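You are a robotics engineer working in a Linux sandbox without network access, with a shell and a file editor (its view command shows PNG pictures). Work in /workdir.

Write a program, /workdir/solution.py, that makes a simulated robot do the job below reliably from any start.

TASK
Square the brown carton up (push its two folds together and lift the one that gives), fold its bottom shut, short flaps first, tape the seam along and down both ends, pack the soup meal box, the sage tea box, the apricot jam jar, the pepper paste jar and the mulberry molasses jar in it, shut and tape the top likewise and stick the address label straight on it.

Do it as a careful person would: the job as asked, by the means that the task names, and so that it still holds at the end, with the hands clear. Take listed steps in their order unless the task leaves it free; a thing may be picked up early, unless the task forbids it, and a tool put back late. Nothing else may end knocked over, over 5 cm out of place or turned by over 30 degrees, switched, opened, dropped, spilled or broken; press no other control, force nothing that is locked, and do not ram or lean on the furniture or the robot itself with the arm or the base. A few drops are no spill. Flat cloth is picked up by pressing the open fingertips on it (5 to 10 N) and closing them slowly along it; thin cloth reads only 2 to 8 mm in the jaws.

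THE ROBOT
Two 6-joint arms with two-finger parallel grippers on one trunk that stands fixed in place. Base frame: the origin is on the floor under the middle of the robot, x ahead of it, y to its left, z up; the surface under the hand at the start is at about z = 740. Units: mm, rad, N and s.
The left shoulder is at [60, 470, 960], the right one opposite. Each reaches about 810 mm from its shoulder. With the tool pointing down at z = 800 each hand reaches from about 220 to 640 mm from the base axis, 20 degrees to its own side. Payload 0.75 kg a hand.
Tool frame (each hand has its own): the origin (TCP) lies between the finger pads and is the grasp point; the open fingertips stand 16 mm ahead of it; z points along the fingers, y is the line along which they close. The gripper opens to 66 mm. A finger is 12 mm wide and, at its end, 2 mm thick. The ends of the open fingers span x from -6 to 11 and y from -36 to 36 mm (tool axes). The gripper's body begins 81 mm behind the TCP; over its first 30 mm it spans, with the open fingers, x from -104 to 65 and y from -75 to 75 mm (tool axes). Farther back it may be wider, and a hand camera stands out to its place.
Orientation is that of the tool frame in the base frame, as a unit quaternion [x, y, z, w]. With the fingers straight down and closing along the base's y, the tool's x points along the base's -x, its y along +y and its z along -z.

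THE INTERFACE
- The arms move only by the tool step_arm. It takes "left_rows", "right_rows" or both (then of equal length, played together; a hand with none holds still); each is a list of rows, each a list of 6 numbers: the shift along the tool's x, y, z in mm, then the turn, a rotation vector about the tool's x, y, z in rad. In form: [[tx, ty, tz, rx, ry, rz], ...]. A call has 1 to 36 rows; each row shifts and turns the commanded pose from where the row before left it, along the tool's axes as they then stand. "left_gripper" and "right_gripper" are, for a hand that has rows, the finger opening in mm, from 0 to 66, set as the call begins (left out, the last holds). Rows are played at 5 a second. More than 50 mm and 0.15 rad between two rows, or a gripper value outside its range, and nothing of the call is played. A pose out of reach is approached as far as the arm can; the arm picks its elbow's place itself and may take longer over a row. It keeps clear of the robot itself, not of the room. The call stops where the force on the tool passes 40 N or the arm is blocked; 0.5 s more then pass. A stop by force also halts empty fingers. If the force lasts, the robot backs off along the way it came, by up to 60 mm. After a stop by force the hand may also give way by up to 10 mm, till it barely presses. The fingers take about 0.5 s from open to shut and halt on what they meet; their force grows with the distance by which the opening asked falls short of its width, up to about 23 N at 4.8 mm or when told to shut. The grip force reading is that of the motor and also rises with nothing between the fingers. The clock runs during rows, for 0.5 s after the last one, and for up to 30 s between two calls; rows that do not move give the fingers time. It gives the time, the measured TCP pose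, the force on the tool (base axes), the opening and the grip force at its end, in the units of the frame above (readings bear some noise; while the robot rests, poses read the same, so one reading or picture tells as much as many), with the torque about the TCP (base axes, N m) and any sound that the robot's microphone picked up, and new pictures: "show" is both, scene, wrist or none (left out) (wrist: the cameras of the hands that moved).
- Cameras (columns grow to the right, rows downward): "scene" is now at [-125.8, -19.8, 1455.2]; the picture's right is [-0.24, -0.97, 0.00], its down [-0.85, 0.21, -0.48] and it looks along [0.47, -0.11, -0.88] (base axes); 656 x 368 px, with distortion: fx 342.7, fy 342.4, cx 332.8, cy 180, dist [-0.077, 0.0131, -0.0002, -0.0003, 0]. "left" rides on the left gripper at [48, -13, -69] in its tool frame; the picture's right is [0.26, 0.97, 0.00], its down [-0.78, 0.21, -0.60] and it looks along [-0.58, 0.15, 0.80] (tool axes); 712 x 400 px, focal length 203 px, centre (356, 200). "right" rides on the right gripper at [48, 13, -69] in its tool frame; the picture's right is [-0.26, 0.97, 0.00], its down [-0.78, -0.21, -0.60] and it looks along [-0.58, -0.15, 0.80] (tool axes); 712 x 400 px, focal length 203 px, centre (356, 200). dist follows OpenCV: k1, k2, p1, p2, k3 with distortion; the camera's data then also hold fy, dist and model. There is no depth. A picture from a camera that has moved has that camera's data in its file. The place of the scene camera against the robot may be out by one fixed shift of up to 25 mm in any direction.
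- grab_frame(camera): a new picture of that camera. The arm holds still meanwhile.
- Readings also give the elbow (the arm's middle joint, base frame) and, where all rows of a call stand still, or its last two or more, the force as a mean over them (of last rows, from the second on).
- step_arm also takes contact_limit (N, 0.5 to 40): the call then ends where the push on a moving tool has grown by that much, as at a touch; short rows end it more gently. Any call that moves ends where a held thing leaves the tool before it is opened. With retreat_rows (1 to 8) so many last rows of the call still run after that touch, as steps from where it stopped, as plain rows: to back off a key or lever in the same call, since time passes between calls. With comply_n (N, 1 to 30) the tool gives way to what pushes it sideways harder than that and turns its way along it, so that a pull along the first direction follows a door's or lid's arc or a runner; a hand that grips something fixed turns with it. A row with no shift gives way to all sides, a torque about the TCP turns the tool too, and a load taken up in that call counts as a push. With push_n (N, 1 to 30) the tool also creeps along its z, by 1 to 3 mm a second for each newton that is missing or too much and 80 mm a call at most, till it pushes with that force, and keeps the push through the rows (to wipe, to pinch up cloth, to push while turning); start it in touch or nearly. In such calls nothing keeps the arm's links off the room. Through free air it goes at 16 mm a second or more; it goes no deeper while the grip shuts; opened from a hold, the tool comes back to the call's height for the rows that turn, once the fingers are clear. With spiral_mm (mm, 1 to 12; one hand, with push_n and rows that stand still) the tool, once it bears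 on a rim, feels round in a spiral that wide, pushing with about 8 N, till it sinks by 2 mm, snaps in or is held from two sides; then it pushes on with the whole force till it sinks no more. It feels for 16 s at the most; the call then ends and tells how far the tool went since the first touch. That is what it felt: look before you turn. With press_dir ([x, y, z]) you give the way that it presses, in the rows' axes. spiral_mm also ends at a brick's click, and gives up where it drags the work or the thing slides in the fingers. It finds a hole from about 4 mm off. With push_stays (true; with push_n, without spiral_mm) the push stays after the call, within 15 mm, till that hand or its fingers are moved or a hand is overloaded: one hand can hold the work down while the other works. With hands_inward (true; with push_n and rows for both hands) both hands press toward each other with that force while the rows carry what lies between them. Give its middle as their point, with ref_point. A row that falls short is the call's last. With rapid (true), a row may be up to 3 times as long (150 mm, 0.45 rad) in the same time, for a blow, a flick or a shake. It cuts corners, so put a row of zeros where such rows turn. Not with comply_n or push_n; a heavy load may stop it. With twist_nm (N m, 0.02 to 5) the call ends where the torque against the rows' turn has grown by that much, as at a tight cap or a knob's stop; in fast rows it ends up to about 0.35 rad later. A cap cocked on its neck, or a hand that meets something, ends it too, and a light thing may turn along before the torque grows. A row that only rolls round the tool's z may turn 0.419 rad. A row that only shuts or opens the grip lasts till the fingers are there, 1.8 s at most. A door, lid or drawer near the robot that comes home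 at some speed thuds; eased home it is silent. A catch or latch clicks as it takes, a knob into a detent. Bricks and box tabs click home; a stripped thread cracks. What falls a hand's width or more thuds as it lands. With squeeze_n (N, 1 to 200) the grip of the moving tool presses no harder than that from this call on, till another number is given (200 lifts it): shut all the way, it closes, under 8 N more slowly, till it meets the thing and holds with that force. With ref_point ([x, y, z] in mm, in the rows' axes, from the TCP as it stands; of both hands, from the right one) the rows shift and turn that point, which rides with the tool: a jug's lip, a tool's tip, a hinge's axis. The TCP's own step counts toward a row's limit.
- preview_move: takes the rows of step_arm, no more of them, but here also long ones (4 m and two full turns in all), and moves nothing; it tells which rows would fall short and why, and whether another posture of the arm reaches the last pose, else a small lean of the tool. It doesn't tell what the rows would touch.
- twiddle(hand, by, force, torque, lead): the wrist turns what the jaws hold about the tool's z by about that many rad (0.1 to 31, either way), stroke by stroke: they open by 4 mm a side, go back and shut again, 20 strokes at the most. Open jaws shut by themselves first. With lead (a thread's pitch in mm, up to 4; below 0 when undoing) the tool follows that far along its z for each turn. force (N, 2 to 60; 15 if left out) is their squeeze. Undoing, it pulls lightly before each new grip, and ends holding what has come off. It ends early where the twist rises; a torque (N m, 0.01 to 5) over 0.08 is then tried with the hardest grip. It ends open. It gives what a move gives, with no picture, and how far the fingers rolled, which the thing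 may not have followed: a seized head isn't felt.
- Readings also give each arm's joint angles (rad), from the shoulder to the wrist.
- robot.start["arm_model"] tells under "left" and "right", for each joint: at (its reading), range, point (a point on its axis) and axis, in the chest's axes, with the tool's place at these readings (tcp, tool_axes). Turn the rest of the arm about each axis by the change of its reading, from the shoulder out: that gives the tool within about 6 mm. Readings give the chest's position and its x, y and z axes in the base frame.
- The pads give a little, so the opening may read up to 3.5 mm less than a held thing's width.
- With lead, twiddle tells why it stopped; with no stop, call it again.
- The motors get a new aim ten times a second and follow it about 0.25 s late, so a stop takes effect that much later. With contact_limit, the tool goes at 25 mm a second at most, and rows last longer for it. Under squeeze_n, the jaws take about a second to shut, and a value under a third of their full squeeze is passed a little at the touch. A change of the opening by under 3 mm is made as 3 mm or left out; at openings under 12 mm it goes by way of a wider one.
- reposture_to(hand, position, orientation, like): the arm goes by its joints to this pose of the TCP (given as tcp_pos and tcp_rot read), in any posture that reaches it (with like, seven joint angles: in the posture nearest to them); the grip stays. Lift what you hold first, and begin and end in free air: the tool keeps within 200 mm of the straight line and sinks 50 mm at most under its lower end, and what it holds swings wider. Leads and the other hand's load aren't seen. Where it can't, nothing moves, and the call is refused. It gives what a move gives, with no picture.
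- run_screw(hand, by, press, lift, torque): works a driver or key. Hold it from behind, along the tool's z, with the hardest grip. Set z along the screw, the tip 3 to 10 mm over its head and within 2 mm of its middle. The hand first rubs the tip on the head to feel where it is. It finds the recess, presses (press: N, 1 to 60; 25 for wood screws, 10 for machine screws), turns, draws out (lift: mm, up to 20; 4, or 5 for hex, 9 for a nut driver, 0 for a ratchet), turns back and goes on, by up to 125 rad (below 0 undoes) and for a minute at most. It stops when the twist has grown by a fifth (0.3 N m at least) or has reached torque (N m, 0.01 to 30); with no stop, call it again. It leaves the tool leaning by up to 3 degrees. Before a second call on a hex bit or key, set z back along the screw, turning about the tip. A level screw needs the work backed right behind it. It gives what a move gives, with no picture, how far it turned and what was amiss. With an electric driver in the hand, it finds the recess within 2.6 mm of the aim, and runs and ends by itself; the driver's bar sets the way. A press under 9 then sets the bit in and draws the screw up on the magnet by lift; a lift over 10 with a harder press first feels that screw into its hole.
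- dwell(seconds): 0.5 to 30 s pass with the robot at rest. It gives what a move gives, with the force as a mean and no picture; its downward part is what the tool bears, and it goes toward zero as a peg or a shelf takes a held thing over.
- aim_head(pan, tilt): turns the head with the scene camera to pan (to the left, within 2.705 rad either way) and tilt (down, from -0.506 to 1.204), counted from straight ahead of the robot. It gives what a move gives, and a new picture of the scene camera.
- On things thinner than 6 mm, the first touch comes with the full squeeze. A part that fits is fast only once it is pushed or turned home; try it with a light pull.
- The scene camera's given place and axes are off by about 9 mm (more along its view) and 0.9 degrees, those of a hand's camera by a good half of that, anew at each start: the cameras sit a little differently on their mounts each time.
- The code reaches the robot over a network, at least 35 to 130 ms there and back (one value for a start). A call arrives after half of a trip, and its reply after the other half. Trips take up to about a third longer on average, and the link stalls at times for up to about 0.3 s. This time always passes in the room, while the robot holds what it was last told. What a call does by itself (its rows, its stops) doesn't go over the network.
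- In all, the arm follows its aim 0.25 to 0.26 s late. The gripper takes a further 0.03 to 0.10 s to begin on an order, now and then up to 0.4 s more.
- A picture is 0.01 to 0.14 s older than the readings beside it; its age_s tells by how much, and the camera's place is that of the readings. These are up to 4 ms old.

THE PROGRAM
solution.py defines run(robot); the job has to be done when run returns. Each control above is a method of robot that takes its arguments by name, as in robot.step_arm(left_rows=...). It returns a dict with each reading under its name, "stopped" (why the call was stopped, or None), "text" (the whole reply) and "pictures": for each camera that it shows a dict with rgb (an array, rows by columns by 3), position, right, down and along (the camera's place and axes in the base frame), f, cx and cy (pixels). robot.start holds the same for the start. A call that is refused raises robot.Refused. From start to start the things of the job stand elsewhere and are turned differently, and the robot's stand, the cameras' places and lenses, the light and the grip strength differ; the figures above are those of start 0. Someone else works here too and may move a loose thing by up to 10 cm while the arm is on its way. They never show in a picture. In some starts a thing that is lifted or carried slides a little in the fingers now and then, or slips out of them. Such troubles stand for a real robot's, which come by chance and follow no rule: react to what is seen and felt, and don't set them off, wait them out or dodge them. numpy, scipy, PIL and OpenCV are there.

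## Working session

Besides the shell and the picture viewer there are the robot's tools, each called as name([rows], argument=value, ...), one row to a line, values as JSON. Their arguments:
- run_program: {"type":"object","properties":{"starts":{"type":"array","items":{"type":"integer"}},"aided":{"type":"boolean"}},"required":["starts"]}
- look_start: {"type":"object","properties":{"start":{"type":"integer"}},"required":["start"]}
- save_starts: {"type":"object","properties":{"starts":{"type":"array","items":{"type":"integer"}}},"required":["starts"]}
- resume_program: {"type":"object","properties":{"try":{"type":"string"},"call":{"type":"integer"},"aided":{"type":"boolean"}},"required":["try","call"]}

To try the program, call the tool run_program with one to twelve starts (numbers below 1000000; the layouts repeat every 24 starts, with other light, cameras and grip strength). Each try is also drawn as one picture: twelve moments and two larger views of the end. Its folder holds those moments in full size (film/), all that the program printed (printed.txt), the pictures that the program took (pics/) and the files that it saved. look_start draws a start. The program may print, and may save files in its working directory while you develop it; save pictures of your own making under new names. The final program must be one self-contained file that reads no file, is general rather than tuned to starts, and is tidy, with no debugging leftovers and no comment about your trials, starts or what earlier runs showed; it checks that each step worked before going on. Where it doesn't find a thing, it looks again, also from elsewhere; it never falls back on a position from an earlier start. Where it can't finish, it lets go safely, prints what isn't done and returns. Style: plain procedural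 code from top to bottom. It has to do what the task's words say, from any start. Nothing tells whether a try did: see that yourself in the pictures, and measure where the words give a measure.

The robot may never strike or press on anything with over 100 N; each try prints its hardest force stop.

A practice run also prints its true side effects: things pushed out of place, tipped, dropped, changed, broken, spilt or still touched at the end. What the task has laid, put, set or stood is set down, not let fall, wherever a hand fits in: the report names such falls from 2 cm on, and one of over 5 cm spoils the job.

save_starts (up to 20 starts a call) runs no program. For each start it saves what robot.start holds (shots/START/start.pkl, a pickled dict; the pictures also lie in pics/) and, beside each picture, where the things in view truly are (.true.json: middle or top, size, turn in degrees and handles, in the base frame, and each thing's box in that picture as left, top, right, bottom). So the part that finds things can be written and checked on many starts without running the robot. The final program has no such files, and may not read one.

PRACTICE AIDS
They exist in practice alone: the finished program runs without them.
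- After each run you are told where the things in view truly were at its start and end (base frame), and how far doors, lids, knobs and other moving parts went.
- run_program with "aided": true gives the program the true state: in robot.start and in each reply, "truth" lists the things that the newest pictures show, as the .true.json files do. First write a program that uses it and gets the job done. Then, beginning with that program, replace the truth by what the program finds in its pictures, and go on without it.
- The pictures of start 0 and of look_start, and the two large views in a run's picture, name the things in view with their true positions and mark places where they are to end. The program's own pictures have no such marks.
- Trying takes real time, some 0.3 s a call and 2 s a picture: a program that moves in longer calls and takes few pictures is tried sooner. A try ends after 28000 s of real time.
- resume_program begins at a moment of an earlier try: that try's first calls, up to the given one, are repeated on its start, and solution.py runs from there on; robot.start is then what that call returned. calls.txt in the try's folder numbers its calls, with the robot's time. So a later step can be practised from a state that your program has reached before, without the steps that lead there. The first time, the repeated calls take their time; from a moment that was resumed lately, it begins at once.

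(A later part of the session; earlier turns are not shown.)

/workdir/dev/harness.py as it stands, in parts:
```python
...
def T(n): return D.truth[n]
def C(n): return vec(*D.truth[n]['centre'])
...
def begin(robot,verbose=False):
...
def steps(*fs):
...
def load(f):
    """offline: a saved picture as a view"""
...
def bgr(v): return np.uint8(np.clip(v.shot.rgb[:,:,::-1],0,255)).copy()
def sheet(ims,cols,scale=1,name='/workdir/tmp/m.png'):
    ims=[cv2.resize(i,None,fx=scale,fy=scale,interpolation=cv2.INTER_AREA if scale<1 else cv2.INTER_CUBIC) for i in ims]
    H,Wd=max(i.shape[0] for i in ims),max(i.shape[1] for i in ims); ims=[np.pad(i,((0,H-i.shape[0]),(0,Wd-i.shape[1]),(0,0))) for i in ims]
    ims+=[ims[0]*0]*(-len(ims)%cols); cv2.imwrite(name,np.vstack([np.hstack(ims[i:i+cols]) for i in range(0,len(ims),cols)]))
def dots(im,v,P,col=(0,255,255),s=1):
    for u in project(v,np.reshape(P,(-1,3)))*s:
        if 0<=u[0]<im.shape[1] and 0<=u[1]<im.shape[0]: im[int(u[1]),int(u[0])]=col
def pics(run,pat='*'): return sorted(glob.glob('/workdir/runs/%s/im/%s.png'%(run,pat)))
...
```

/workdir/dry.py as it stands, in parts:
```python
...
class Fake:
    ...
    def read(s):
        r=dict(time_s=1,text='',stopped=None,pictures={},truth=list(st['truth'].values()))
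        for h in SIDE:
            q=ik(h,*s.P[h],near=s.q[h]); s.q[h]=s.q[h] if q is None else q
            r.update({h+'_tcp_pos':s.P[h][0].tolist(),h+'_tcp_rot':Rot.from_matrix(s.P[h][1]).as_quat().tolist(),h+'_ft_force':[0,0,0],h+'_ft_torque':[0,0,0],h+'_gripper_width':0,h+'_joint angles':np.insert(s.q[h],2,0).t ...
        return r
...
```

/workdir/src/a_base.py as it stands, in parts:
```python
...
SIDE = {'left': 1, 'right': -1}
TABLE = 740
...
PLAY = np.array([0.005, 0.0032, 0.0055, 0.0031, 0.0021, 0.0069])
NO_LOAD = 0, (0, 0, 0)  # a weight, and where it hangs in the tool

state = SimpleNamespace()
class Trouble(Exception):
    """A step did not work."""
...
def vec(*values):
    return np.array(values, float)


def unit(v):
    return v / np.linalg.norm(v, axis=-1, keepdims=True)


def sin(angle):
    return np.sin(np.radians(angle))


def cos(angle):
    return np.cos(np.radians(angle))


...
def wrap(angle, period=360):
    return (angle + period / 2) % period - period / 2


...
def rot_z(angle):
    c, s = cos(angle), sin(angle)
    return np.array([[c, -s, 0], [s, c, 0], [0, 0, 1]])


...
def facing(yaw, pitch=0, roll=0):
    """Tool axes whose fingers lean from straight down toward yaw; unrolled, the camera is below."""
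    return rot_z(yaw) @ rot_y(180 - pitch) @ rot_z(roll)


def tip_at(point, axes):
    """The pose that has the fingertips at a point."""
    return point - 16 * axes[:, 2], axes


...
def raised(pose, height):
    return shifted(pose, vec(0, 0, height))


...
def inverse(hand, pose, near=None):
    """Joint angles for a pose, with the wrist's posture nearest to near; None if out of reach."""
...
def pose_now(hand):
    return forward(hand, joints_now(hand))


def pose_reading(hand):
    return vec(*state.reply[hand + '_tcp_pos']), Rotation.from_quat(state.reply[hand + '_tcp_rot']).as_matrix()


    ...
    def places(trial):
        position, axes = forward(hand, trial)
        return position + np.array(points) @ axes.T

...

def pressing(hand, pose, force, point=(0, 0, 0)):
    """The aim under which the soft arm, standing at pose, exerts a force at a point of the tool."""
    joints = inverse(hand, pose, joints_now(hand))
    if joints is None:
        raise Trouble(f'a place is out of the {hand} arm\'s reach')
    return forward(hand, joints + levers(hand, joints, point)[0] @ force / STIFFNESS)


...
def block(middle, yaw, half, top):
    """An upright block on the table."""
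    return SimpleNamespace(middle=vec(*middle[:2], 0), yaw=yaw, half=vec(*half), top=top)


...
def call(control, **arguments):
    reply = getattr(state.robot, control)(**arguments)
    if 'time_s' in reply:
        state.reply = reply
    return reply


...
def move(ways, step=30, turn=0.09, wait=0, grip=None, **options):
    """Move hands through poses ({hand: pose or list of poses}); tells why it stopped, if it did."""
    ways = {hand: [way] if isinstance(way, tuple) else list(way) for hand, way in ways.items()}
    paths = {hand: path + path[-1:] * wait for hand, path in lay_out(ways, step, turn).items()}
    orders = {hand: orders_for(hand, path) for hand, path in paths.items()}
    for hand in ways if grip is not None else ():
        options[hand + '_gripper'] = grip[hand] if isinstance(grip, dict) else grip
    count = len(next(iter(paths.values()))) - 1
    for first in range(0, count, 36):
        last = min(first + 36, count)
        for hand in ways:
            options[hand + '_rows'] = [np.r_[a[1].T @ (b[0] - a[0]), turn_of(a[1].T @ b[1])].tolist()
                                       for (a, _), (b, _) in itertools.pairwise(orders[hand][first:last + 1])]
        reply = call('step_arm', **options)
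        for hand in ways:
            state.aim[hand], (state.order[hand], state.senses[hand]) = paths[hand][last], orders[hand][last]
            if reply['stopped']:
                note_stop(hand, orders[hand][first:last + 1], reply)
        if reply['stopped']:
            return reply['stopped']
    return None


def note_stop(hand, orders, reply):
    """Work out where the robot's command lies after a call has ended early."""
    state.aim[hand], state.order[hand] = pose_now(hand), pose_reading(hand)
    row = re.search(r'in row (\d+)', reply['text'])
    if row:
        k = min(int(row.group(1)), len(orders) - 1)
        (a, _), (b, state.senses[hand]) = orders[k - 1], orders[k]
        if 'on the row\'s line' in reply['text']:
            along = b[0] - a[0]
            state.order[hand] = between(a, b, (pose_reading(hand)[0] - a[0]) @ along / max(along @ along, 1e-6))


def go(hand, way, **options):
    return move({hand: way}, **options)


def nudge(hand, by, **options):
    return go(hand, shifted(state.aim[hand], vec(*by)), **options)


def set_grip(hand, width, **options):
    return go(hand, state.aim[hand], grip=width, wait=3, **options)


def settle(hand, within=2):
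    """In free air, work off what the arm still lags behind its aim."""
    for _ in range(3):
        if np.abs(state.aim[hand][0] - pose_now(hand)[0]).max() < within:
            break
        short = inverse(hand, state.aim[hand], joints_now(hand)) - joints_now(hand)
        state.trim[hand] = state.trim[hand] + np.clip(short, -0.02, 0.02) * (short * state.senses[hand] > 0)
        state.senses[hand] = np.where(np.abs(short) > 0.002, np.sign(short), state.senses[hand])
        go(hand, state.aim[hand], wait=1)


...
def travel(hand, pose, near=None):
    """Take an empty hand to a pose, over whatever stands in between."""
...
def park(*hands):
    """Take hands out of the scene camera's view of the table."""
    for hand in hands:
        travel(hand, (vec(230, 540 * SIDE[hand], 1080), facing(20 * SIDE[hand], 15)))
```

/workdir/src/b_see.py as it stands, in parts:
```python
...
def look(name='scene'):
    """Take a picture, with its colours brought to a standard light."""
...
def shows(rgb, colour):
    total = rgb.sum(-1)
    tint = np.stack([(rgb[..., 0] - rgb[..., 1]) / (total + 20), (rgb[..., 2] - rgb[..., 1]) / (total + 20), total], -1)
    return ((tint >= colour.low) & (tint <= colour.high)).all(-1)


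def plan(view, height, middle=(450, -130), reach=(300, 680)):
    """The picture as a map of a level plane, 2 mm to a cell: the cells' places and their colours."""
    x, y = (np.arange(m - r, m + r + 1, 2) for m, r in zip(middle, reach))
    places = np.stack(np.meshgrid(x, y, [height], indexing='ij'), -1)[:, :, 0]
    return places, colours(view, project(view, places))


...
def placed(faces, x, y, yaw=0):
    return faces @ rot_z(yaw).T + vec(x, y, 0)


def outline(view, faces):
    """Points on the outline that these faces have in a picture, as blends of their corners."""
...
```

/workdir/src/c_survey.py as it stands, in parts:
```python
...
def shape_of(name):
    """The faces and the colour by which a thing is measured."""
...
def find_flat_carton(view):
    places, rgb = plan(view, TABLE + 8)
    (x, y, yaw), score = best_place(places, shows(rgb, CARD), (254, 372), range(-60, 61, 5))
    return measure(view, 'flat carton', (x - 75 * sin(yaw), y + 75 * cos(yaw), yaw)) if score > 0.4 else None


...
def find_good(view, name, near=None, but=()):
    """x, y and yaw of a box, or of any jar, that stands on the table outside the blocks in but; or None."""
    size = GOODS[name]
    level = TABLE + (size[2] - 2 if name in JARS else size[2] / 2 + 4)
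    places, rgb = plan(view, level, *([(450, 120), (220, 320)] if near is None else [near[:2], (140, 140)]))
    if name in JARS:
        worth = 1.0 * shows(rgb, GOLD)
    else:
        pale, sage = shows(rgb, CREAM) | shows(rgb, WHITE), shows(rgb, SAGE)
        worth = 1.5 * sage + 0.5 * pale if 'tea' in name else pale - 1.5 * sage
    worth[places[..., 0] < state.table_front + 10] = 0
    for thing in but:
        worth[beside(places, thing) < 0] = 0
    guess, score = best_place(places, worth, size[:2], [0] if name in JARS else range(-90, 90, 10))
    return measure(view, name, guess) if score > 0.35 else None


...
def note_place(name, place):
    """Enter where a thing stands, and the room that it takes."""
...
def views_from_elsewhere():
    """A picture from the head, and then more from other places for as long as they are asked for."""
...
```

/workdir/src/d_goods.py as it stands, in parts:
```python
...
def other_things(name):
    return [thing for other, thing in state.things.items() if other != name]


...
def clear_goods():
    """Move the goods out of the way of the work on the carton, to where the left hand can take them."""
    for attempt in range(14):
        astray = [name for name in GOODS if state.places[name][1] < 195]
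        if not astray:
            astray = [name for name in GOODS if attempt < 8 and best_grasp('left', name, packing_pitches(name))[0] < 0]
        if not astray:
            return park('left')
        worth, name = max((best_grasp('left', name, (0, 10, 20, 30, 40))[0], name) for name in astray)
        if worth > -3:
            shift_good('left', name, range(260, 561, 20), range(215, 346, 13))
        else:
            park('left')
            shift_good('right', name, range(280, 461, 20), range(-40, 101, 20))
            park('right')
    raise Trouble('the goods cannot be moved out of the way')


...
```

```bash
cd /workdir; sed -i 's/state.places\[name\]\[1\] < 195/state.places[name][1] < 208/' src/d_goods.py; python3 - <<'E'
s=open('/workdir/src/a_base.py').read()
s=s.replace('''def tip_at(point, axes):
    """The pose that has the fingertips at a point."""
    return point - 16 * axes[:, 2], axes
''','''def tip_at(point, axes, tip=TIP):
    """The pose that has the fingertips, or another place of the tool, at a point."""
    return point - axes @ tip, axes
''')
s=s.replace("NO_LOAD = 0,","TIP = 0, 0, 16\nNO_LOAD = 0,")
s=s.replace("def pressing(hand, pose, force, point=(0, 0, 0)):","def pressing(hand, pose, force, point=TIP):")
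s=s.replace('''def settle(hand''','''def touch_down(hand, pose, force=6):
    """Lower a hand onto what lies under it at about this pose; tells how much higher that was."""
    go(hand, raised(pose, 22), step=15)
    settle(hand)
    go(hand, raised(pose, 12), step=4)
    if not go(hand, raised(pose, -25), step=3, contact_limit=force):
        raise Trouble(f'the {hand} hand found nothing to bear on')
    return pose_now(hand)[0][2] - pose[0][2]


def settle(hand''')
open('/workdir/src/a_base.py','w').write(s)
E
cat > src/e_erect.py <<'E'


# ---------------------------------------------------------------- setting the carton up

def locate_flat_carton():
    for view in views_from_elsewhere():
        place = find_flat_carton(view)
        if place is not None:
            note_place('flat carton', place)
            return place
    raise Trouble('the flat carton is nowhere to be seen')


def drag_flat_carton():
    """Slide the flat carton under two fingertips to where both hands have room at its folds."""
    gun = state.places['tape gun']
    goal = vec(max(320, gun[0] - 70), gun[1] + 433, 0)
    for _ in range(6):
        park('right')
        place = locate_flat_carton()
        if (np.abs(place - goal) < (15, 15, 5)).all():
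            return

        def over(part, height=0):
            x, y, yaw = place + part * (goal - place)
            return tip_at(placed(vec(0, -75, TABLE + 12 + height), x, y, yaw), facing(90 + yaw))

        travel('right', over(0, 70))
        set_grip('right', 66)
        height = touch_down('right', over(0))
        pull = vec(*3 * unit(goal - place)[:2], -10)
        go('right', [pressing('right', over(part, height), pull) for part in np.linspace(0, 1, 8)], step=10, turn=0.04)
        go('right', raised(pose_now('right'), 70), step=15)
    raise Trouble('the flat carton cannot be slid into place')


def square_up(last=145):
    """Push the folds together, lift the right one and bend the walls past square, for they spring back."""
    place = locate_flat_carton()
    frame, lower_tip = rot_z(place[2]), (0, -15, 16)
    level = {hand: TABLE for hand in SIDE}

    def pose(hand, y, z, push=0, down=0):
        axes, tip = (facing(-90, 35, -90), TIP) if hand == 'left' else (facing(90, 40, 90), lower_tip)
        at = tip_at(placed(vec(0, y, level[hand] + z), *place), frame @ axes, tip)
        return pressing(hand, at, frame @ vec(0, -SIDE[hand] * push, -down), tip)

    def slide(angle):
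        return -np.interp(angle, (45, 90), (0, 55))

    def lifting(angle):
        radius = 151 - min(angle / 2.2, 18)
        push = np.interp(angle, (0, 10, 30, 60, 95, 120), (12, 14, 9, 5, 4, 0))
        down = np.interp(angle, (0, 4, 60, 90, 100, 125), (3, -2, 0, 18, 18, 10))
        return pose('right', slide(angle) - 110 - radius * cos(angle) - 3 * sin(angle), 1 + radius * sin(angle), push, down)

    def stopping(angle):
        return pose('left', slide(angle) + 113, 0, np.interp(angle, (0, 10, 30, 60), (12, 14, 9, 6)), 4)

    for hand, y in (('left', 128), ('right', -280)):
        travel(hand, pose(hand, y, 70))
        set_grip(hand, 0 if hand == 'left' else 30)
        level[hand] += touch_down(hand, pose(hand, y, 0))
    move({'left': [pose('left', 113, 0, 0, 4), stopping(0)], 'right': [pose('right', -263, 0, 0, 4), lifting(0)]}, step=5)
    look()
    for angles in ((4, 8, 12), (20, 30, 40), (50, 60, 70), (80, 88, 95)):
        move({'left': map(stopping, angles), 'right': map(lifting, angles)}, step=7)
        look()
    go('left', [pose('left', slide(95) + 135, 6), pose('left', slide(95) + 200, 110)], step=15)
    park('left')
    for angles in ((105, 115), (125, 135, last)):
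        go('right', map(lifting, angles), step=7)
        look()
    call('dwell', seconds=3)
    go('right', [raised(lifting(angle), 12) for angle in range(last - 10, 79, -10)], step=10)
    nudge('right', (0, -50, 50))
    park('right')
    look()
E
python3 - <<'E'
import sys; sys.path.insert(0,'/workdir/dev')
from harness import *
state.errors={'left':np.zeros(12),'right':np.zeros(12)}
for roll in (90,-90):
    R=facing(90,40,roll); print(roll,R[:,1],inverse('right',tip_at(vec(320,-470,740),R)),inverse('right',tip_at(vec(350,-100,830),R)),R[:,0])
print(inverse('left',tip_at(vec(320,-90,740),facing(-90,35,-90))),facing(-90,35,-90)[:,0])
E
```

```text
90 [-0.   0.8  0.6] [-0.5  0.5  2.3  0.8  0.9 -1.2] [ 0.7  0.4  2.   1.2  0.6 -0.3] [-1.  0. -0.]
-90 [-0.  -0.8 -0.6] [-0.5  0.5  2.3  0.8  0.9  1.9] [0.7 0.4 2.  1.2 0.6 2.9] [ 1. -0. -0.]
[1.  0.9 1.3 0.7 0.5 0.5] [-1. -0. -0.]
```

```bash
cd /workdir; cat > solution.py <<'E'
import sys; sys.path.insert(0,'/workdir/dev')
from harness import *
def run(robot):
    begin(robot); steps(get_ready,calibrate,survey,clear_goods,drag_flat_carton,square_up)
E
cat > lg <<'E'
#!/bin/bash
# lg run from-mark [to-mark]: part of a run's log, lags joined to their lines
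f=$(ls -d /workdir/runs/$1*|head -1)/log.txt
sed -n "/== $2/,/== ${3:-zzzz}/p" $f | sed -z 's/\n      lag/ lag/g; s/  */ /g; s/\[ /[/g' | cut -c1-${W:-170}
E
chmod +x lg
```

```text
(no output)
```

run_program(starts=[0,3], aided=true)

```text
start 0: the program ran to its end; ended at 322 s after 210 calls; force stops 0; side effects: none; picture: runs/079_start0/film.png
truly, at the start (base frame, mm): brown carton middle [395.0, -225.0, 742.0], turned -90.0 degrees; soup meal box middle [424.0, 32.0, 754.0], turned -46.0 degrees; brown carton inside top [350.0, -225.0, 818.0], turned -90.0 degrees; sage tea box middle [385.0, 181.0, 753.0], turned 118.0 degrees; apricot jam jar middle [268.0, 204.0, 770.0], turned 156.0 degrees; pepper paste jar middle [531.0, 94.0, 770.0], turned 77.0 degrees; mulberry molasses jar middle [290.0, 120.0, 770.0], turned -90.0 degrees; address label middle [520.0, -15.0, 815.0], turned -90.0 degrees; brown carton left bottom flap middle [310.0, -190.0, 748.0], turned to 0.0 degrees (shut 90.0, open 0.0); brown carton left wall middle [395.0, -190.0, 748.0], turned to 2.0 degrees (shut 90.0, open 0.0); brown carton front bottom flap middle [306.0, -225.0, 742.0], turned to 0.0 degrees (shut 90.0, open 0.0); brown carton left top flap middle [480.0, -190.0, 748.0], turned to 0.0 degrees (shut 90.0, open 0.0); brown carton front top flap middle [484.0, -225.0, 742.0], turned to 0.0 degrees (shut 90.0, open 0.0); label feeder middle [546.0, -15.0, 777.0], turned -90.0 degrees; brown carton back bottom flap middle [306.0, -375.0, 751.0], turned to 0.0 degrees (shut 90.0, open 0.0); brown carton back wall middle [395.0, -375.0, 751.0], turned to 178.0 degrees (shut 90.0, open 0.0)
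truly, at the end (base frame, mm): brown carton middle [341.0, -170.0, 742.0], turned -92.0 degrees; soup meal box middle [440.0, 211.0, 754.0], turned 60.0 degrees; brown carton inside top [296.0, -169.0, 819.0], turned -92.0 degrees; sage tea box middle [537.0, 342.0, 753.0], turned 90.0 degrees; apricot jam jar middle [396.0, 345.0, 770.0], turned 126.0 degrees; pepper paste jar middle [335.0, 252.0, 770.0], turned 122.0 degrees; mulberry molasses jar middle [277.0, 343.0, 770.0], turned -30.0 degrees; address label middle [520.0, -15.0, 815.0], turned -90.0 degrees; red tape gun middle [414.0, -606.0, 769.0], turned 10.0 degrees; brown carton right wall middle [335.0, -356.0, 744.0], turned to 2.0 degrees (shut 90.0, open 0.0); brown carton back bottom flap middle [248.0, -318.0, 751.0], turned to 0.5 degrees (shut 90.0, open 0.0); brown carton back wall middle [336.0, -320.0, 751.0], turned to 178.0 degrees (shut 90.0, open 0.0); brown carton back top flap middle [425.0, -323.0, 751.0], turned to 0.5 degrees (shut 90.0, open 0.0)
truly, parts that move: brown carton left bottom flap turns from 90 (shut) to 0 (open) degrees: 0 at the start, 0 to 0 on the way, 0 at the end; brown carton left wall turns from 90 (shut) to 0 (open) degrees: 2 at the start, 2 to 2 on the way, 2 at the end; brown carton front bottom flap turns from 90 (shut) to 0 (open) degrees: 0 at the start, 0 to 0 on the way, 0 at the end; brown carton left top flap turns from 90 (shut) to 0 (open) degrees: 0 at the start, 0 to 0 on the way, 0 at the end; brown carton front top flap turns from 90 (shut) to 0 (open) degrees: 0 at the start, 0 to 0.1 on the way, 0.1 at the end; brown carton back bottom flap turns from 90 (shut) to 0 (open) degrees: 0 at the start, 0 to 0.5 on the way, 0.5 at the end; brown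 carton back wall turns from 90 (shut) to 0 (open) degrees: 178 at the start, 178 to 178 on the way, 178 at the end; brown carton back top flap turns from 90 (shut) to 0 (open) degrees: 0 at the start, 0 to 0.5 on the way, 0.5 at the end
#207 square_up r[ 311 -337  899] F[-2  0  0] w30 STOP stopped in row 13 (right hand): the held thing left the tool; the comm
get_ready 3 | calibrate 49 | survey 50 | clear_goods 155 | drag_flat_carton 175 | square_up 210

start 3: the program ran to its end; ended at 126 s after 95 calls; force stops 0; side effects: none; picture: runs/079_start3/film.png
truly, at the start (base frame, mm): soup meal box middle [485.0, 230.0, 754.0], turned 58.0 degrees; brown carton inside top [436.0, -172.0, 818.0], turned -121.0 degrees; sage tea box middle [405.0, 124.0, 753.0], turned -106.0 degrees; apricot jam jar middle [323.0, -24.0, 770.0], turned -71.0 degrees; pepper paste jar middle [474.0, 19.0, 770.0], turned 57.0 degrees; mulberry molasses jar middle [321.0, 260.0, 770.0], turned -96.0 degrees; address label middle [595.0, 72.0, 815.0], turned -61.0 degrees; brown carton front bottom flap middle [398.0, -150.0, 742.0], turned to 0.0 degrees (shut 90.0, open 0.0); brown carton left bottom flap middle [419.0, -122.0, 748.0], turned to 0.0 degrees (shut 90.0, open 0.0); brown carton back bottom flap middle [321.0, -279.0, 751.0], turned to 0.0 degrees (shut 90.0, open 0.0); label feeder middle [617.0, 85.0, 777.0], turned -61.0 degrees; brown carton left wall middle [492.0, -165.0, 748.0], turned to 2.0 degrees (shut 90.0, open 0.0); brown carton back wall middle [398.0, -324.0, 751.0], turned to 178.0 degrees (shut 90.0, open 0.0)
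truly, at the end (base frame, mm): soup meal box middle [485.0, 230.0, 754.0], turned 58.0 degrees; brown carton inside top [436.0, -172.0, 818.0], turned -121.0 degrees; sage tea box middle [410.0, 120.0, 753.0], turned -106.0 degrees; apricot jam jar middle [566.0, 346.0, 770.0], turned -10.0 degrees; pepper paste jar middle [474.0, 19.0, 770.0], turned 57.0 degrees; mulberry molasses jar middle [321.0, 260.0, 770.0], turned -96.0 degrees; address label middle [595.0, 72.0, 815.0], turned -61.0 degrees; label feeder middle [617.0, 85.0, 777.0], turned -61.0 degrees; brown carton left bottom flap middle [419.0, -122.0, 748.0], turned to 0.0 degrees (shut 90.0, open 0.0); brown carton front bottom flap middle [398.0, -150.0, 742.0], turned to 0.0 degrees (shut 90.0, open 0.0); brown carton left wall middle [492.0, -165.0, 748.0], turned to 2.0 degrees (shut 90.0, open 0.0); red tape gun middle [464.0, -556.0, 769.0], turned 10.0 degrees; brown carton left top flap middle [565.0, -208.0, 748.0], turned to 0.0 degrees (shut 90.0, open 0.0); brown carton right wall middle [380.0, -354.0, 744.0], turned to 2.0 degrees (shut 90.0, open 0.0); brown carton back wall middle [398.0, -324.0, 751.0], turned to 178.0 degrees (shut 90.0, open 0.0); brown carton right top flap middle [453.0, -397.0, 744.0], turned to -0.0 degrees (shut 90.0, open 0.0)
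truly, parts that move: brown carton front bottom flap turns from 90 (shut) to 0 (open) degrees: 0 at the start, 0 to 0 on the way, 0 at the end; brown carton left bottom flap turns from 90 (shut) to 0 (open) degrees: 0 at the start, 0 to 0 on the way, 0 at the end; brown carton back bottom flap turns from 90 (shut) to 0 (open) degrees: 0 at the start, 0 to 0 on the way, 0 at the end; brown carton left wall turns from 90 (shut) to 0 (open) degrees: 2 at the start, 2 to 2 on the way, 2 at the end; brown carton back wall turns from 90 (shut) to 0 (open) degrees: 178 at the start, 178 to 178 on the way, 178 at the end; brown carton back top flap turns from 90 (shut) to 0 (open) degrees: 0 at the start, 0 to 0 on the way, 0 at the end; brown carton left top flap turns from 90 (shut) to 0 (open) degrees: 0 at the start, 0 to 0 on the way, 0 at the end; brown carton front top flap turns from 90 (shut) to 0 (open) degrees: 0 at the start, 0 to 0 on the way, 0 at the end
FAILED clear_goods Trouble('the sage tea box cannot be picked up') [('clear_goods', 142), ('shift_good', 117), ('pick_up', 73)]
get_ready 3 | calibrate 48 | survey 49 | failed 94
```

```bash
cd /workdir; ./lg 079_start3 survey | head -36; ./lg 079_start0 clear_goods | grep -v "look$"
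```

```text
== survey: call 49
#50 travel.swing l[313 -21 890] F[-6 10 -1] w66
#51 pick_up.look
#52 pick_up.look bW178 lW2
#53 shift_good.pick_up l[318 -25 834] F[0 0 1] w66 lag [-1 -2 -1]
#54 shift_good.pick_up l[317 -24 827] F[1 -2 2] w66 lag [-1 -1 -1]
#55 shift_good.pick_up l[318 -24 790] F[1 -2 2] w66 lag [0 -1 0]
#56 pick_up.set_grip l[318 -24 789] F[0 1 4] w51 lag [0 -1 -1]
#57 shift_good.carry l[562 346 833] F[-10 3 -1] w51 lag [2 1 -1]
#58 shift_good.set_down l[560 346 812] F[2 0 1] w51 lag [0 1 -2]
#59 shift_good.set_down l[560 346 805] F[1 0 0] w51 lag [0 1 -1]
#60 shift_good.set_down l[561 346 793] F[-1 0 2] w51 STOP stopped in row 5 (left hand): the force on the tool changed by as much lag [0 0 0]
#61 set_down.set_grip l[559 347 793] F[1 0 -1] w62 lag [-2 0 0]
#62 shift_good.set_down l[563 345 880] F[0 0 -3] w62 lag [2 -2 12]
#63 travel.swing l[395 130 860] F[6 -6 -2] w62
#64 pick_up.set_grip l[394 130 860] F[4 -4 -2] w66 lag [-4 -2 0]
#65 pick_up.look
#66 pick_up.look bW178 lW2
#67 travel.swing l[388 142 860] F[6 -7 0] w66
#68 pick_up.look
#69 pick_up.look bW178 lW2
#70 shift_good.pick_up l[388 145 805] F[1 -2 3] w66 lag [0 0 0]
#71 shift_good.pick_up l[388 146 798] F[1 -2 3] w66 lag [0 1 0]
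#72 shift_good.pick_up l[391 145 781] F[-2 1 3] w66 STOP stopped in row 7 (left hand): the force on the tool changed by as much lag [0 0 0]
#73 shift_good.pick_up l[391 143 868] F[0 1 -4] w66 lag [2 -2 8]
#74 travel.swing l[389 146 860] F[1 -1 3] w66
#75 pick_up.look
#76 pick_up.look bW178 lW2
#77 shift_good.pick_up l[390 144 805] F[2 0 2] w66 lag [-1 0 0]
#78 shift_good.pick_up l[390 144 798] F[2 0 3] w66 lag [-1 0 0]
#79 shift_good.pick_up l[390 144 780] F[-2 1 2] w66 STOP stopped in row 7 (left hand): the force on the tool changed by as much lag [0 0 0]
#80 shift_good.pick_up l[394 143 870] F[0 -1 -4] w66 lag [4 -1 10]
#81 travel.swing l[391 143 860] F[0 -1 3] w66
#82 pick_up.look
#83 pick_up.look bW178 lW2
#84 shift_good.pick_up l[390 142 804] F[1 0 2] w66 lag [-1 0 -1]
== clear_goods: call 155
#156 travel.swing r[230 -541 1080] F[-3 1 -4] w62
#157 views_from_elsewhere.look C[395, -225, 742] y-90 t0 bW178
#158 travel.swing r[397 -300 838] F[-5 -3 1] w62
#159 drag_flat_carton.set_grip r[397 -300 838] F[2 1 0] w66 lag [0 1 0]
#160 drag_flat_carton.touch_down r[396 -300 791] F[0 1 2] w66 lag [-1 0 1]
#161 drag_flat_carton.touch_down r[394 -300 779] F[2 -1 3] w66 lag [-3 0 -1]
#162 drag_flat_carton.touch_down r[394 -300 769] F[-1 0 3] w66 STOP stopped in row 6 (right hand): the force on the tool changed by as muc lag [0 0 0]
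#163 drag_flat_carton r[312 -286 770] F[5 2 -2] w66 lag [2 0 8]
#164 drag_flat_carton r[313 -286 847] F[0 -1 -3] w66 lag [1 0 7]
#165 travel.swing r[230 -540 1082] F[0 1 -3] w66
#166 views_from_elsewhere.look C[352, -217, 742] y-90 t0 bW178
#167 travel.swing r[354 -293 838] F[-3 -2 2] w66
#168 drag_flat_carton.set_grip r[355 -293 838] F[-3 -2 1] w66 lag [1 0 0]
#169 drag_flat_carton.touch_down r[354 -293 790] F[0 2 4] w66 lag [0 0 0]
#170 drag_flat_carton.touch_down r[354 -294 779] F[1 0 2] w66 lag [-1 -1 -1]
#171 drag_flat_carton.touch_down r[354 -293 769] F[-2 -1 2] w66 STOP stopped in row 6 (right hand): the force on the tool changed by as muc lag [0 0 0]
#172 drag_flat_carton r[317 -285 769] F[5 2 -1] w66 lag [7 1 7]
#173 drag_flat_carton r[321 -285 843] F[0 0 -4] w66 lag [4 0 4]
#174 travel.swing r[229 -540 1081] F[1 0 -2] w66
#175 views_from_elsewhere.look C[323, -210, 742] y-91 t0 bW178
== drag_flat_carton: call 175
#176 views_from_elsewhere.look C[323, -210, 742] y-91 t0 bW178
#177 travel.swing l[323 -75 822] F[-5 8 2] w62
#178 square_up.set_grip l[323 -76 823] F[-5 6 2] w0 lag [-4 -2 0]
#179 square_up.touch_down l[324 -76 777] F[-1 1 2] w0 lag [-2 -2 2]
#180 touch_down.settle l[326 -73 772] F[-5 8 2] w0 lag [-1 1 -3]
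#181 touch_down.settle l[326 -74 772] F[5 -8 -4] w0 lag [-1 -1 -3]
#182 touch_down.settle l[328 -73 775] F[5 -8 -4] w0 lag [1 1 -1]
#183 square_up.touch_down l[328 -71 765] F[-6 7 3] w0 lag [1 3 0]
#184 square_up.touch_down l[329 -74 753] F[-1 2 2] w0 STOP stopped in row 7 (left hand): the force on the tool changed by as much lag [0 0 0]
#185 travel.swing r[322 -490 832] F[1 0 2] w66
#186 square_up.set_grip r[322 -489 831] F[0 0 2] w30 lag [0 1 -1]
#187 square_up.touch_down r[322 -489 782] F[-3 2 2] w30 lag [-1 1 -2]
#188 square_up.touch_down r[323 -490 773] F[-3 3 3] w30 lag [0 0 -1]
#189 square_up.touch_down r[322 -490 764] F[0 -2 2] w30 STOP stopped in row 6 (right hand): the force on the tool changed by as muc lag [0 0 0]
#190 square_up l[307 -105 776] F[0 1 -2] w0 r[313 -454 767] F[3 -2 -4] w30 lag [0 -1 18] [-3 2 3]
#191 square_up.look C[322, -196, 742] y-92 t0 bW178 lW2
#192 square_up l[305 -109 779] F[0 1 -3] w0 r[314 -444 799] F[4 -1 -4] w30 lag [0 -3 20] [-4 2 2]
#193 square_up.look C[323, -187, 752] y-92 t5 bW178 lW2
#194 square_up l[309 -98 772] F[-5 6 10] w0 r[320 -419 855] F[4 -6 -4] w31 lag [-4 0 19] [-2 -4 3]
#195 square_up.look C[325, -175, 770] y-91 t15 bW178 lW2
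#196 square_up l[324 -125 779] F[-5 14 10] w0 r[317 -398 890] F[3 -3 -4] w31 lag [9 -1 29] [-2 -3 3]
#197 square_up.look C[340, -200, 788] y-92 t25 bW178 lW2
#198 square_up l[329 -146 783] F[-7 23 16] w0 r[315 -377 892] F[2 -17 5] w32 lag [15 2 33] [2 -11 7]
#199 square_up.look C[344, -219, 797] y-92 t31 bW178 lW2
#200 square_up l[326 -58 881] F[5 -8 -1] w0 lag [0 -1 17]
#201 travel.swing l[230 540 1081] F[4 0 3] w0
#202 square_up r[314 -322 885] F[0 -4 7] w33 lag [-2 2 9]
#203 square_up.look C[345, -160, 794] y-92 t29 bW178 lW2
#204 square_up r[320 -267 847] F[-2 -6 11] w42 lag [1 4 13]
#205 square_up.look C[353, -90, 780] y-93 t21 bW178 lW2
#206 square_up
#207 square_up r[311 -337 899] F[-2 0 0] w30 STOP stopped in row 13 (right hand): the held thing left the tool; the comm lag [0 0 0]
#208 square_up.nudge r[313 -387 951] F[0 0 -4] w30 lag [2 0 2]
#209 travel.swing r[230 -540 1081] F[0 1 -3] w30
#210 square_up.look C[341, -170, 742] y-92 t0 bW178
== square_up: call 210
```

```bash
cd /workdir; cat > tmp/t.py <<'E'
import sys; sys.path.insert(0,'/workdir/dev')
from harness import *
ims=[]
for k in ('066l','069l'):
    v=load(pics('079_start3',k)[0]); n='sage tea box'; state.table_front=240
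    p=find_good(v,n,C(n),other_things(n)); print(p,C(n),T(n)['yaw'])
    im=bgr(v); dots(im,v,outline(v,placed(shape_of(n)[0],*p))[0]@placed(shape_of(n)[0],*p).reshape(-1,3),(0,0,255)); ims.append(im[:300,150:550])
    pl,rgb=plan(v,TABLE+17,C(n)[:2],(140,140)); mk=np.uint8(np.dstack([shows(rgb,WHITE),shows(rgb,SAGE),shows(rgb,CREAM)])*255)
    ims.append(cv2.resize(np.hstack([np.uint8(np.clip(rgb[:,:,::-1],0,255)),mk]),None,fx=1.4,fy=1.4))
sheet(ims,2)
E
python3 tmp/t.py
```

```text
[388.5 141.4 -15.1] [405. 124. 753.] -106.0
[388.9 144.9 -15. ] [405. 124. 753.] -106.0
```

View /workdir/tmp/m.png

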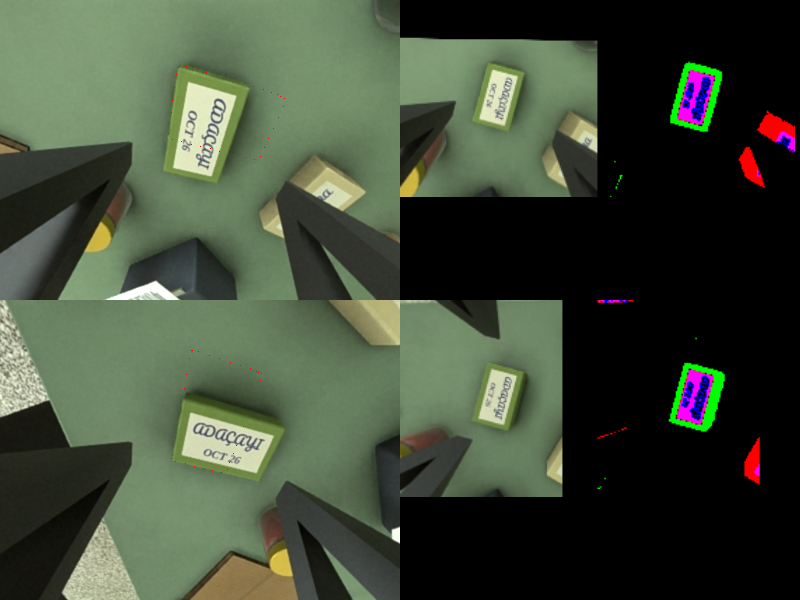

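```bash
cd /workdir; python3 - <<'E'
s=open('/workdir/src/c_survey.py').read()
s=s.replace("""        pale, sage = shows(rgb, CREAM) | shows(rgb, WHITE), shows(rgb, SAGE)
        worth = 1.5 * sage + 0.5 * pale if 'tea' in name else pale - 1.5 * sage
""","""        sage = shows(rgb, SAGE)
        by_sage = cv2.blur(np.float32(sage), (23, 23)) > 0.07
        worth = 1.0 * (sage | shows(rgb, CREAM) | shows(rgb, WHITE)) * (by_sage if 'tea' in name else ~by_sage)
""")
open('/workdir/src/c_survey.py','w').write(s)
s=open('/workdir/src/a_base.py').read()
s=s.replace("""        reply = call('step_arm', **options)
        for hand in ways:
""","""        leads = {hand: state.order[hand][0] - pose_reading(hand)[0] for hand in ways}
        reply = call('step_arm', **options)
        for hand in ways:
""")
s=s.replace("note_stop(hand, orders[hand][first:last + 1], reply)","note_stop(hand, orders[hand][first:last + 1], leads[hand], reply)")
s=s.replace('''def note_stop(hand, orders, reply):
    """Work out where the robot's command lies after a call has ended early."""''','''def note_stop(hand, orders, lead, reply):
    """Work out where the robot's command, which began a call with this lead on the tool, lies after a stop."""''')
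s=s.replace("(pose_reading(hand)[0] - a[0]) @ along","(pose_reading(hand)[0] + lead - a[0]) @ along")
open('/workdir/src/a_base.py','w').write(s)
E
cat > tmp/t.py <<'E'
import sys; sys.path.insert(0,'/workdir/dev')
from harness import *
for s in (0,1,3,4,7,9,10,11):
    P=pics('076_start%d'%s); out=[]
    for k in (16,17,18):
        v=load(P[k]); state.table_front=235
        for n in ('soup meal box','sage tea box'):
            if k==16 or (k==17)==('soup' in n):
                p=find_good(v,n,None if k==16 else C(n),[block(C('brown carton'),0,(130,130),0),block(C('address label'),0,(80,60),0)])
                out.append(None if p is None else np.r_[p[:2]-C(n)[:2],wrap(p[2]-T(n)['yaw'],180)].round().astype(int).tolist())
    print(s,out)
for k in ('066l','069l'):
    v=load(pics('079_start3',k)[0]); n='sage tea box'; print(find_good(v,n,C(n),other_things(n)))
E
python3 tmp/t.py
cat > solution.py <<'E'
import sys; sys.path.insert(0,'/workdir/dev')
from harness import *
def run(robot):
    begin(robot); steps(square_up)
E
```

```text
0 [None, [2, 10, 2], [1, 3, 1], [1, 3, 0]]
1 [[-2, 4, 1], [-3, 4, -1], [-4, 1, 0], [-6, 2, 0]]
3 [[0, 5, 0], [1, 6, -1], [-4, -2, 1], [-3, 0, -1]]
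4 [[4, 3, -2], [6, 6, -1], [2, 3, 0], [1, 5, -1]]
7 [[-2, 5, 1], [-2, 9, 3], [1, -4, 0], [1, -2, 0]]
9 [[0, 6, 0], [0, 9, 0], [0, 3, 0], [-1, 3, 0]]
10 [[2, 4, 0], [3, 7, -1], [-2, 0, 0], [0, -2, -1]]
11 [None, [1, 10, -1], [-3, 3, 0], [-2, 4, -1]]
[399.1 124.2  76.5]
[400.5 127.6  75.4]
```

resume_program(try="079_start0", call=175, aided=true)

```text
start 0: the program ran to its end; ended at 322 s after 33 calls; force stops 1, the hardest at 40 N; side effects: none; picture: runs/080_start0/film.png
truly, at the start (base frame, mm): brown carton middle [395.0, -225.0, 742.0], turned -90.0 degrees; soup meal box middle [424.0, 32.0, 754.0], turned -46.0 degrees; brown carton inside top [350.0, -225.0, 818.0], turned -90.0 degrees; sage tea box middle [385.0, 181.0, 753.0], turned 118.0 degrees; apricot jam jar middle [268.0, 204.0, 770.0], turned 156.0 degrees; pepper paste jar middle [531.0, 94.0, 770.0], turned 77.0 degrees; mulberry molasses jar middle [290.0, 120.0, 770.0], turned -90.0 degrees; address label middle [520.0, -15.0, 815.0], turned -90.0 degrees; brown carton left bottom flap middle [310.0, -190.0, 748.0], turned to 0.0 degrees (shut 90.0, open 0.0); brown carton left wall middle [395.0, -190.0, 748.0], turned to 2.0 degrees (shut 90.0, open 0.0); brown carton front bottom flap middle [306.0, -225.0, 742.0], turned to 0.0 degrees (shut 90.0, open 0.0); brown carton left top flap middle [480.0, -190.0, 748.0], turned to 0.0 degrees (shut 90.0, open 0.0); brown carton front top flap middle [484.0, -225.0, 742.0], turned to 0.0 degrees (shut 90.0, open 0.0); label feeder middle [546.0, -15.0, 777.0], turned -90.0 degrees; brown carton back bottom flap middle [306.0, -375.0, 751.0], turned to 0.0 degrees (shut 90.0, open 0.0); brown carton back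 wall middle [395.0, -375.0, 751.0], turned to 178.0 degrees (shut 90.0, open 0.0)
truly, at the end (base frame, mm): brown carton middle [323.0, -199.0, 742.0], turned -90.0 degrees; soup meal box middle [440.0, 211.0, 754.0], turned 60.0 degrees; brown carton inside top [279.0, -199.0, 819.0], turned -90.0 degrees; sage tea box middle [537.0, 342.0, 753.0], turned 90.0 degrees; apricot jam jar middle [396.0, 345.0, 770.0], turned 126.0 degrees; pepper paste jar middle [335.0, 252.0, 770.0], turned 122.0 degrees; mulberry molasses jar middle [277.0, 343.0, 770.0], turned -30.0 degrees; address label middle [520.0, -15.0, 815.0], turned -90.0 degrees; red tape gun middle [414.0, -606.0, 769.0], turned 10.0 degrees; brown carton back bottom flap middle [234.0, -348.0, 751.0], turned to 0.4 degrees (shut 90.0, open 0.0); brown carton back wall middle [323.0, -349.0, 751.0], turned to 178.0 degrees (shut 90.0, open 0.0); brown carton back top flap middle [412.0, -349.0, 751.0], turned to 0.4 degrees (shut 90.0, open 0.0)
truly, parts that move: brown carton left bottom flap turns from 90 (shut) to 0 (open) degrees: 0 at the start, 0 to 0 on the way, 0 at the end; brown carton left wall turns from 90 (shut) to 0 (open) degrees: 2 at the start, 2 to 2 on the way, 2 at the end; brown carton front bottom flap turns from 90 (shut) to 0 (open) degrees: 0 at the start, 0 to 0 on the way, 0 at the end; brown carton left top flap turns from 90 (shut) to 0 (open) degrees: 0 at the start, -0.1 to 0 on the way, -0.1 at the end; brown carton front top flap turns from 90 (shut) to 0 (open) degrees: 0 at the start, 0 to 0.4 on the way, 0.3 at the end; brown carton back bottom flap turns from 90 (shut) to 0 (open) degrees: 0 at the start, 0 to 0.4 on the way, 0.4 at the end; brown carton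 back wall turns from 90 (shut) to 0 (open) degrees: 178 at the start, 178 to 178 on the way, 178 at the end; brown carton back top flap turns from 90 (shut) to 0 (open) degrees: 0 at the start, 0 to 0.4 on the way, 0.4 at the end
#190 square_up l[315 -94 758] F[-2  3  0] w0 r[ 320 -459  794] F[-1  0  2] w27 STOP stopped in row 5 (right hand): the held thing left the tool; the comma
#196 square_up l[ 334 -148  779] F[ 3 -5  1] w0 r[ 323 -387  894] F[-2  1  0] w32 STOP stopped in row 6 (left hand): the force on the tool passed its limit a
#205 square_up r[ 317 -361  900] F[-1  0 -1] w31 STOP stopped in row 15 (right hand): the held thing left the tool; the comm
square_up 208
```

```bash
cd /workdir; sed -z 's/\n      lag/ lag/g; s/  */ /g; s/\[ /[/g' runs/080*/log.txt | tail -n 28 | cut -c1-150
```

```text
#182 square_up.touch_down l[328 -75 754] F[0 0 2] w0 STOP stopped in row 7 (left hand): the force on the tool changed by as much lag [0 0 0]
#183 travel.swing r[323 -491 832] F[1 0 2] w66
#184 square_up.set_grip r[322 -489 831] F[2 -1 3] w30 lag [-1 1 -1]
#185 square_up.touch_down r[322 -490 784] F[-3 2 3] w30 lag [-1 0 0]
#186 square_up.touch_down r[324 -491 773] F[-3 1 4] w30 lag [1 -1 -1]
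#187 square_up.touch_down r[323 -490 764] F[0 0 3] w29 STOP stopped in row 5 (right hand): the force on the tool changed by as muc lag [0 0 0]
#188 square_up l[315 -96 759] F[0 5 0] w0 r[318 -462 765] F[1 -9 0] w31 lag [8 7 1] [1 -6 1]
#189 square_up.look C[318, -218, 747] y-90 t2 bW178 lW2
#190 square_up l[315 -94 758] F[-2 3 0] w0 r[320 -459 794] F[-1 0 2] w27 STOP stopped in row 5 (right hand): the held thing left the tool; the comma l
#191 square_up.look C[318, -216, 755] y-90 t6 bW178 lW2
#192 square_up l[314 -107 771] F[0 -2 9] w0 r[325 -419 852] F[3 -4 -4] w31 lag [1 -10 17] [4 -5 1]
#193 square_up.look C[321, -191, 773] y-89 t16 bW178 lW2
#194 square_up l[327 -130 776] F[-5 12 8] w0 r[323 -398 888] F[4 -3 -3] w30 lag [12 -6 25] [3 -4 1]
#195 square_up.look C[332, -212, 790] y-91 t26 bW178 lW2
#196 square_up l[334 -148 779] F[3 -5 1] w0 r[323 -387 894] F[-2 1 0] w32 STOP stopped in row 6 (left hand): the force on the tool passed its limit a 
#197 square_up.look C[338, -227, 798] y-92 t31 bW178 lW2
#198 square_up l[328 -59 878] F[4 -8 -2] w0 lag [2 -2 14]
#199 travel.swing l[229 540 1081] F[4 0 4] w0
#200 square_up r[321 -327 881] F[-2 -5 9] w35 lag [4 -2 6]
#201 square_up.look C[331, -161, 793] y-91 t28 bW178 lW2
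#202 square_up r[329 -271 846] F[-3 -7 12] w43 lag [10 1 12]
#203 square_up.look C[342, -91, 780] y-92 t20 bW178 lW2
#204 square_up
#205 square_up r[317 -361 900] F[-1 0 -1] w31 STOP stopped in row 15 (right hand): the held thing left the tool; the comm lag [0 0 0]
#206 square_up.nudge r[320 -411 953] F[-1 0 -4] w31 lag [4 -1 3]
#207 travel.swing r[230 -540 1081] F[0 2 -4] w30
#208 square_up.look C[323, -199, 742] y-90 t0 bW178
== square_up: call 208
```

```bash
cd /workdir; python3 - <<'E'
s=open('/workdir/src/e_erect.py').read()
s=s.replace("(0, -15, 16)","(0, -33, 16)").replace("facing(90, 40, 90)","facing(90, 20, 90)").replace("0 if hand == 'left' else 30","0 if hand == 'left' else 66")
a=s.index("    def lifting(angle):"); b=s.index("    for hand, y in")
s=s[:a]+'''    def squeeze(angle):
        return np.interp(angle, (2, 8, 14, 30, 60, 95, 120), (12, 25, 25, 13, 6, 4, 0))

    def lifting(angle):
        below = np.interp(angle, (2, 10, 60), (13, 13, 23))
        y = -111 - 150 * cos(angle) - 2 * sin(angle) + below * cos(max(angle, 70)) / sin(max(angle, 70))
        down = np.interp(angle, (2, 5, 60, 90, 100, 125), (3, -2, 0, 18, 18, 10))
        return pose('right', slide(angle) + y, 8 + 150 * sin(angle) - below, squeeze(angle), down)

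    def stopping(angle):
        return pose('left', slide(angle) + 113, 0, squeeze(angle), 5)

'''+s[b:]
s=s.replace("stopping(0)","stopping(2)").replace("lifting(0)","lifting(2)").replace("((4, 8, 12), (20","((5, 8, 11), (14, 20")
open('/workdir/src/e_erect.py','w').write(s)
E
cat > lg <<'E'
#!/bin/bash
# lg run [from-mark [to-mark]]: part of a run's log, lags joined to their lines
f=$(ls -d /workdir/runs/$1*|head -1)/log.txt
if [ -z "$2" ]; then cat $f; else sed -n "/== $2/,/== ${3:-zzzz}/p" $f; fi | sed -z 's/\n      lag/ lag/g; s/  */ /g; s/\[ /[/g; s/STOP stopped in row/STOP/g; s/ (\(left\|right\) hand): the force on the tool changed by as[a-z ]*/ touch /g; s/\n#[0-9]* [a-z_.<>]*look C/ => C/g' | grep -v "look$\|travel.swing\|set_grip\|settle" | sed 's/^\(#[0-9]*\) [a-z_]*\./\1 /' | cut -c1-${W:-190}
E
```

```text
(no output)
```

resume_program(try="079_start0", call=175, aided=true)

```text
start 0: the program ran to its end; ended at 319 s after 33 calls; force stops 1, the hardest at 45 N; side effects: none; picture: runs/081_start0/film.png
truly, at the start (base frame, mm): brown carton middle [395.0, -225.0, 742.0], turned -90.0 degrees; soup meal box middle [424.0, 32.0, 754.0], turned -46.0 degrees; brown carton inside top [350.0, -225.0, 818.0], turned -90.0 degrees; sage tea box middle [385.0, 181.0, 753.0], turned 118.0 degrees; apricot jam jar middle [268.0, 204.0, 770.0], turned 156.0 degrees; pepper paste jar middle [531.0, 94.0, 770.0], turned 77.0 degrees; mulberry molasses jar middle [290.0, 120.0, 770.0], turned -90.0 degrees; address label middle [520.0, -15.0, 815.0], turned -90.0 degrees; brown carton left bottom flap middle [310.0, -190.0, 748.0], turned to 0.0 degrees (shut 90.0, open 0.0); brown carton left wall middle [395.0, -190.0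, 748.0], turned to 2.0 degrees (shut 90.0, open 0.0); brown carton front bottom flap middle [306.0, -225.0, 742.0], turned to 0.0 degrees (shut 90.0, open 0.0); brown carton left top flap middle [480.0, -190.0, 748.0], turned to 0.0 degrees (shut 90.0, open 0.0); brown carton front top flap middle [484.0, -225.0, 742.0], turned to 0.0 degrees (shut 90.0, open 0.0); label feeder middle [546.0, -15.0, 777.0], turned -90.0 degrees; brown carton back bottom flap middle [306.0, -375.0, 751.0], turned to 0.0 degrees (shut 90.0, open 0.0); brown carton back wall middle [395.0, -375.0, 751.0], turned to 178.0 degrees (shut 90.0, open 0.0)
truly, at the end (base frame, mm): soup meal box middle [440.0, 211.0, 754.0], turned 60.0 degrees; brown carton inside top [298.0, -32.0, 819.0], turned -95.0 degrees; sage tea box middle [537.0, 342.0, 753.0], turned 90.0 degrees; apricot jam jar middle [396.0, 345.0, 770.0], turned 126.0 degrees; pepper paste jar middle [335.0, 252.0, 770.0], turned 122.0 degrees; mulberry molasses jar middle [277.0, 343.0, 770.0], turned -30.0 degrees; address label middle [520.0, -15.0, 815.0], turned -90.0 degrees; red tape gun middle [414.0, -606.0, 769.0], turned 10.0 degrees
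truly, parts that move: brown carton left bottom flap turns from 90 (shut) to 0 (open) degrees: 0 at the start, 0 to 0.1 on the way, 0.1 at the end; brown carton left wall turns from 90 (shut) to 0 (open) degrees: 2 at the start, 2 to 2.1 on the way, 2 at the end; brown carton front bottom flap turns from 90 (shut) to 0 (open) degrees: 0 at the start, 0 to 0 on the way, -0 at the end; brown carton left top flap turns from 90 (shut) to 0 (open) degrees: 0 at the start, 0 to 0.1 on the way, 0.1 at the end; brown carton front top flap turns from 90 (shut) to 0 (open) degrees: 0 at the start, 0 to 0.1 on the way, -0 at the end; brown carton back bottom flap turns from 90 (shut) to 0 (open) degrees: 0 at the start, 0 to 0.3 on the way, 0.3 at the end; brown carton back wall turns from 90 (shut) to 0 (open) degrees: 178 at the start, 178 to 178 on the way, 178 at the end; brown carton back top flap turns from 90 (shut) to 0 (open) degrees: 0 at the start, 0 to 0.3 on the way, 0.3 at the end
#196 square_up l[ 332 -116  754] F[1 4 8] w0 r[ 326 -375  897] F[ 1 -1  1] w66 STOP stopped in row 3 (left hand): the force on the tool passed its limit a
square_up 208
```

```bash
cd /workdir; ./lg 081
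```

```text
#176 look bW178
#179 touch_down l[323 -74 774] F[-2 3 2] w0 lag [-4 0 -1]
#181 touch_down l[328 -75 767] F[-5 7 3] w0 lag [1 -2 2]
#182 touch_down l[330 -75 754] F[-1 1 3] w0 STOP 7 touch [0 0 0]
#185 touch_down r[322 -465 788] F[1 0 3] w66 lag [-1 0 0]
#186 touch_down r[322 -465 777] F[-1 -1 3] w66 lag [-1 0 -1]
#187 touch_down r[323 -465 767] F[1 1 1] w66 STOP 6 touch [0 0 0]
#188 square_up l[319 -92 757] F[0 10 0] w0 r[325 -446 767] F[0 -15 -3] w66 lag [13 11 1] [7 -18 0]
#189 look bW178 lW2
#190 square_up l[320 -91 757] F[1 22 -1] w0 r[327 -444 793] F[-1 -26 -3] w66 lag [33 31 -15] [11 -33 0]
#191 look bW178 lW2
#192 square_up l[323 -87 755] F[-4 17 14] w0 r[337 -430 858] F[-2 -28 3] w66 lag [14 13 1] [16 -37 2]
#193 look bW178 lW2
#194 square_up l[329 -111 754] F[-6 18 5] w0 r[324 -371 894] F[0 -6 0] w66 lag [14 12 6] [5 -6 3]
#195 look bW178 lW2
#196 square_up l[332 -116 754] F[1 4 8] w0 r[326 -375 897] F[1 -1 1] w66 STOP 3 (left hand): the force on the tool passed its limit a lag [0 0 0] [0 0 0]
#197 look bW178 lW2
#198 square_up l[328 -58 882] F[5 -8 -2] w0 lag [1 -1 17]
#200 square_up r[319 -301 883] F[-3 -3 -1] w66 lag [2 3 4]
#201 look bW178 lW2
#202 square_up r[321 -263 835] F[2 0 3] w66 lag [2 3 4]
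#203 look bW178 lW2
#204 square_up
#205 square_up r[316 -352 907] F[4 2 -1] w66 lag [2 3 2]
#206 nudge r[318 -404 956] F[-1 0 -3] w66 lag [4 1 2]
#208 look 
== square_up: call 208
```

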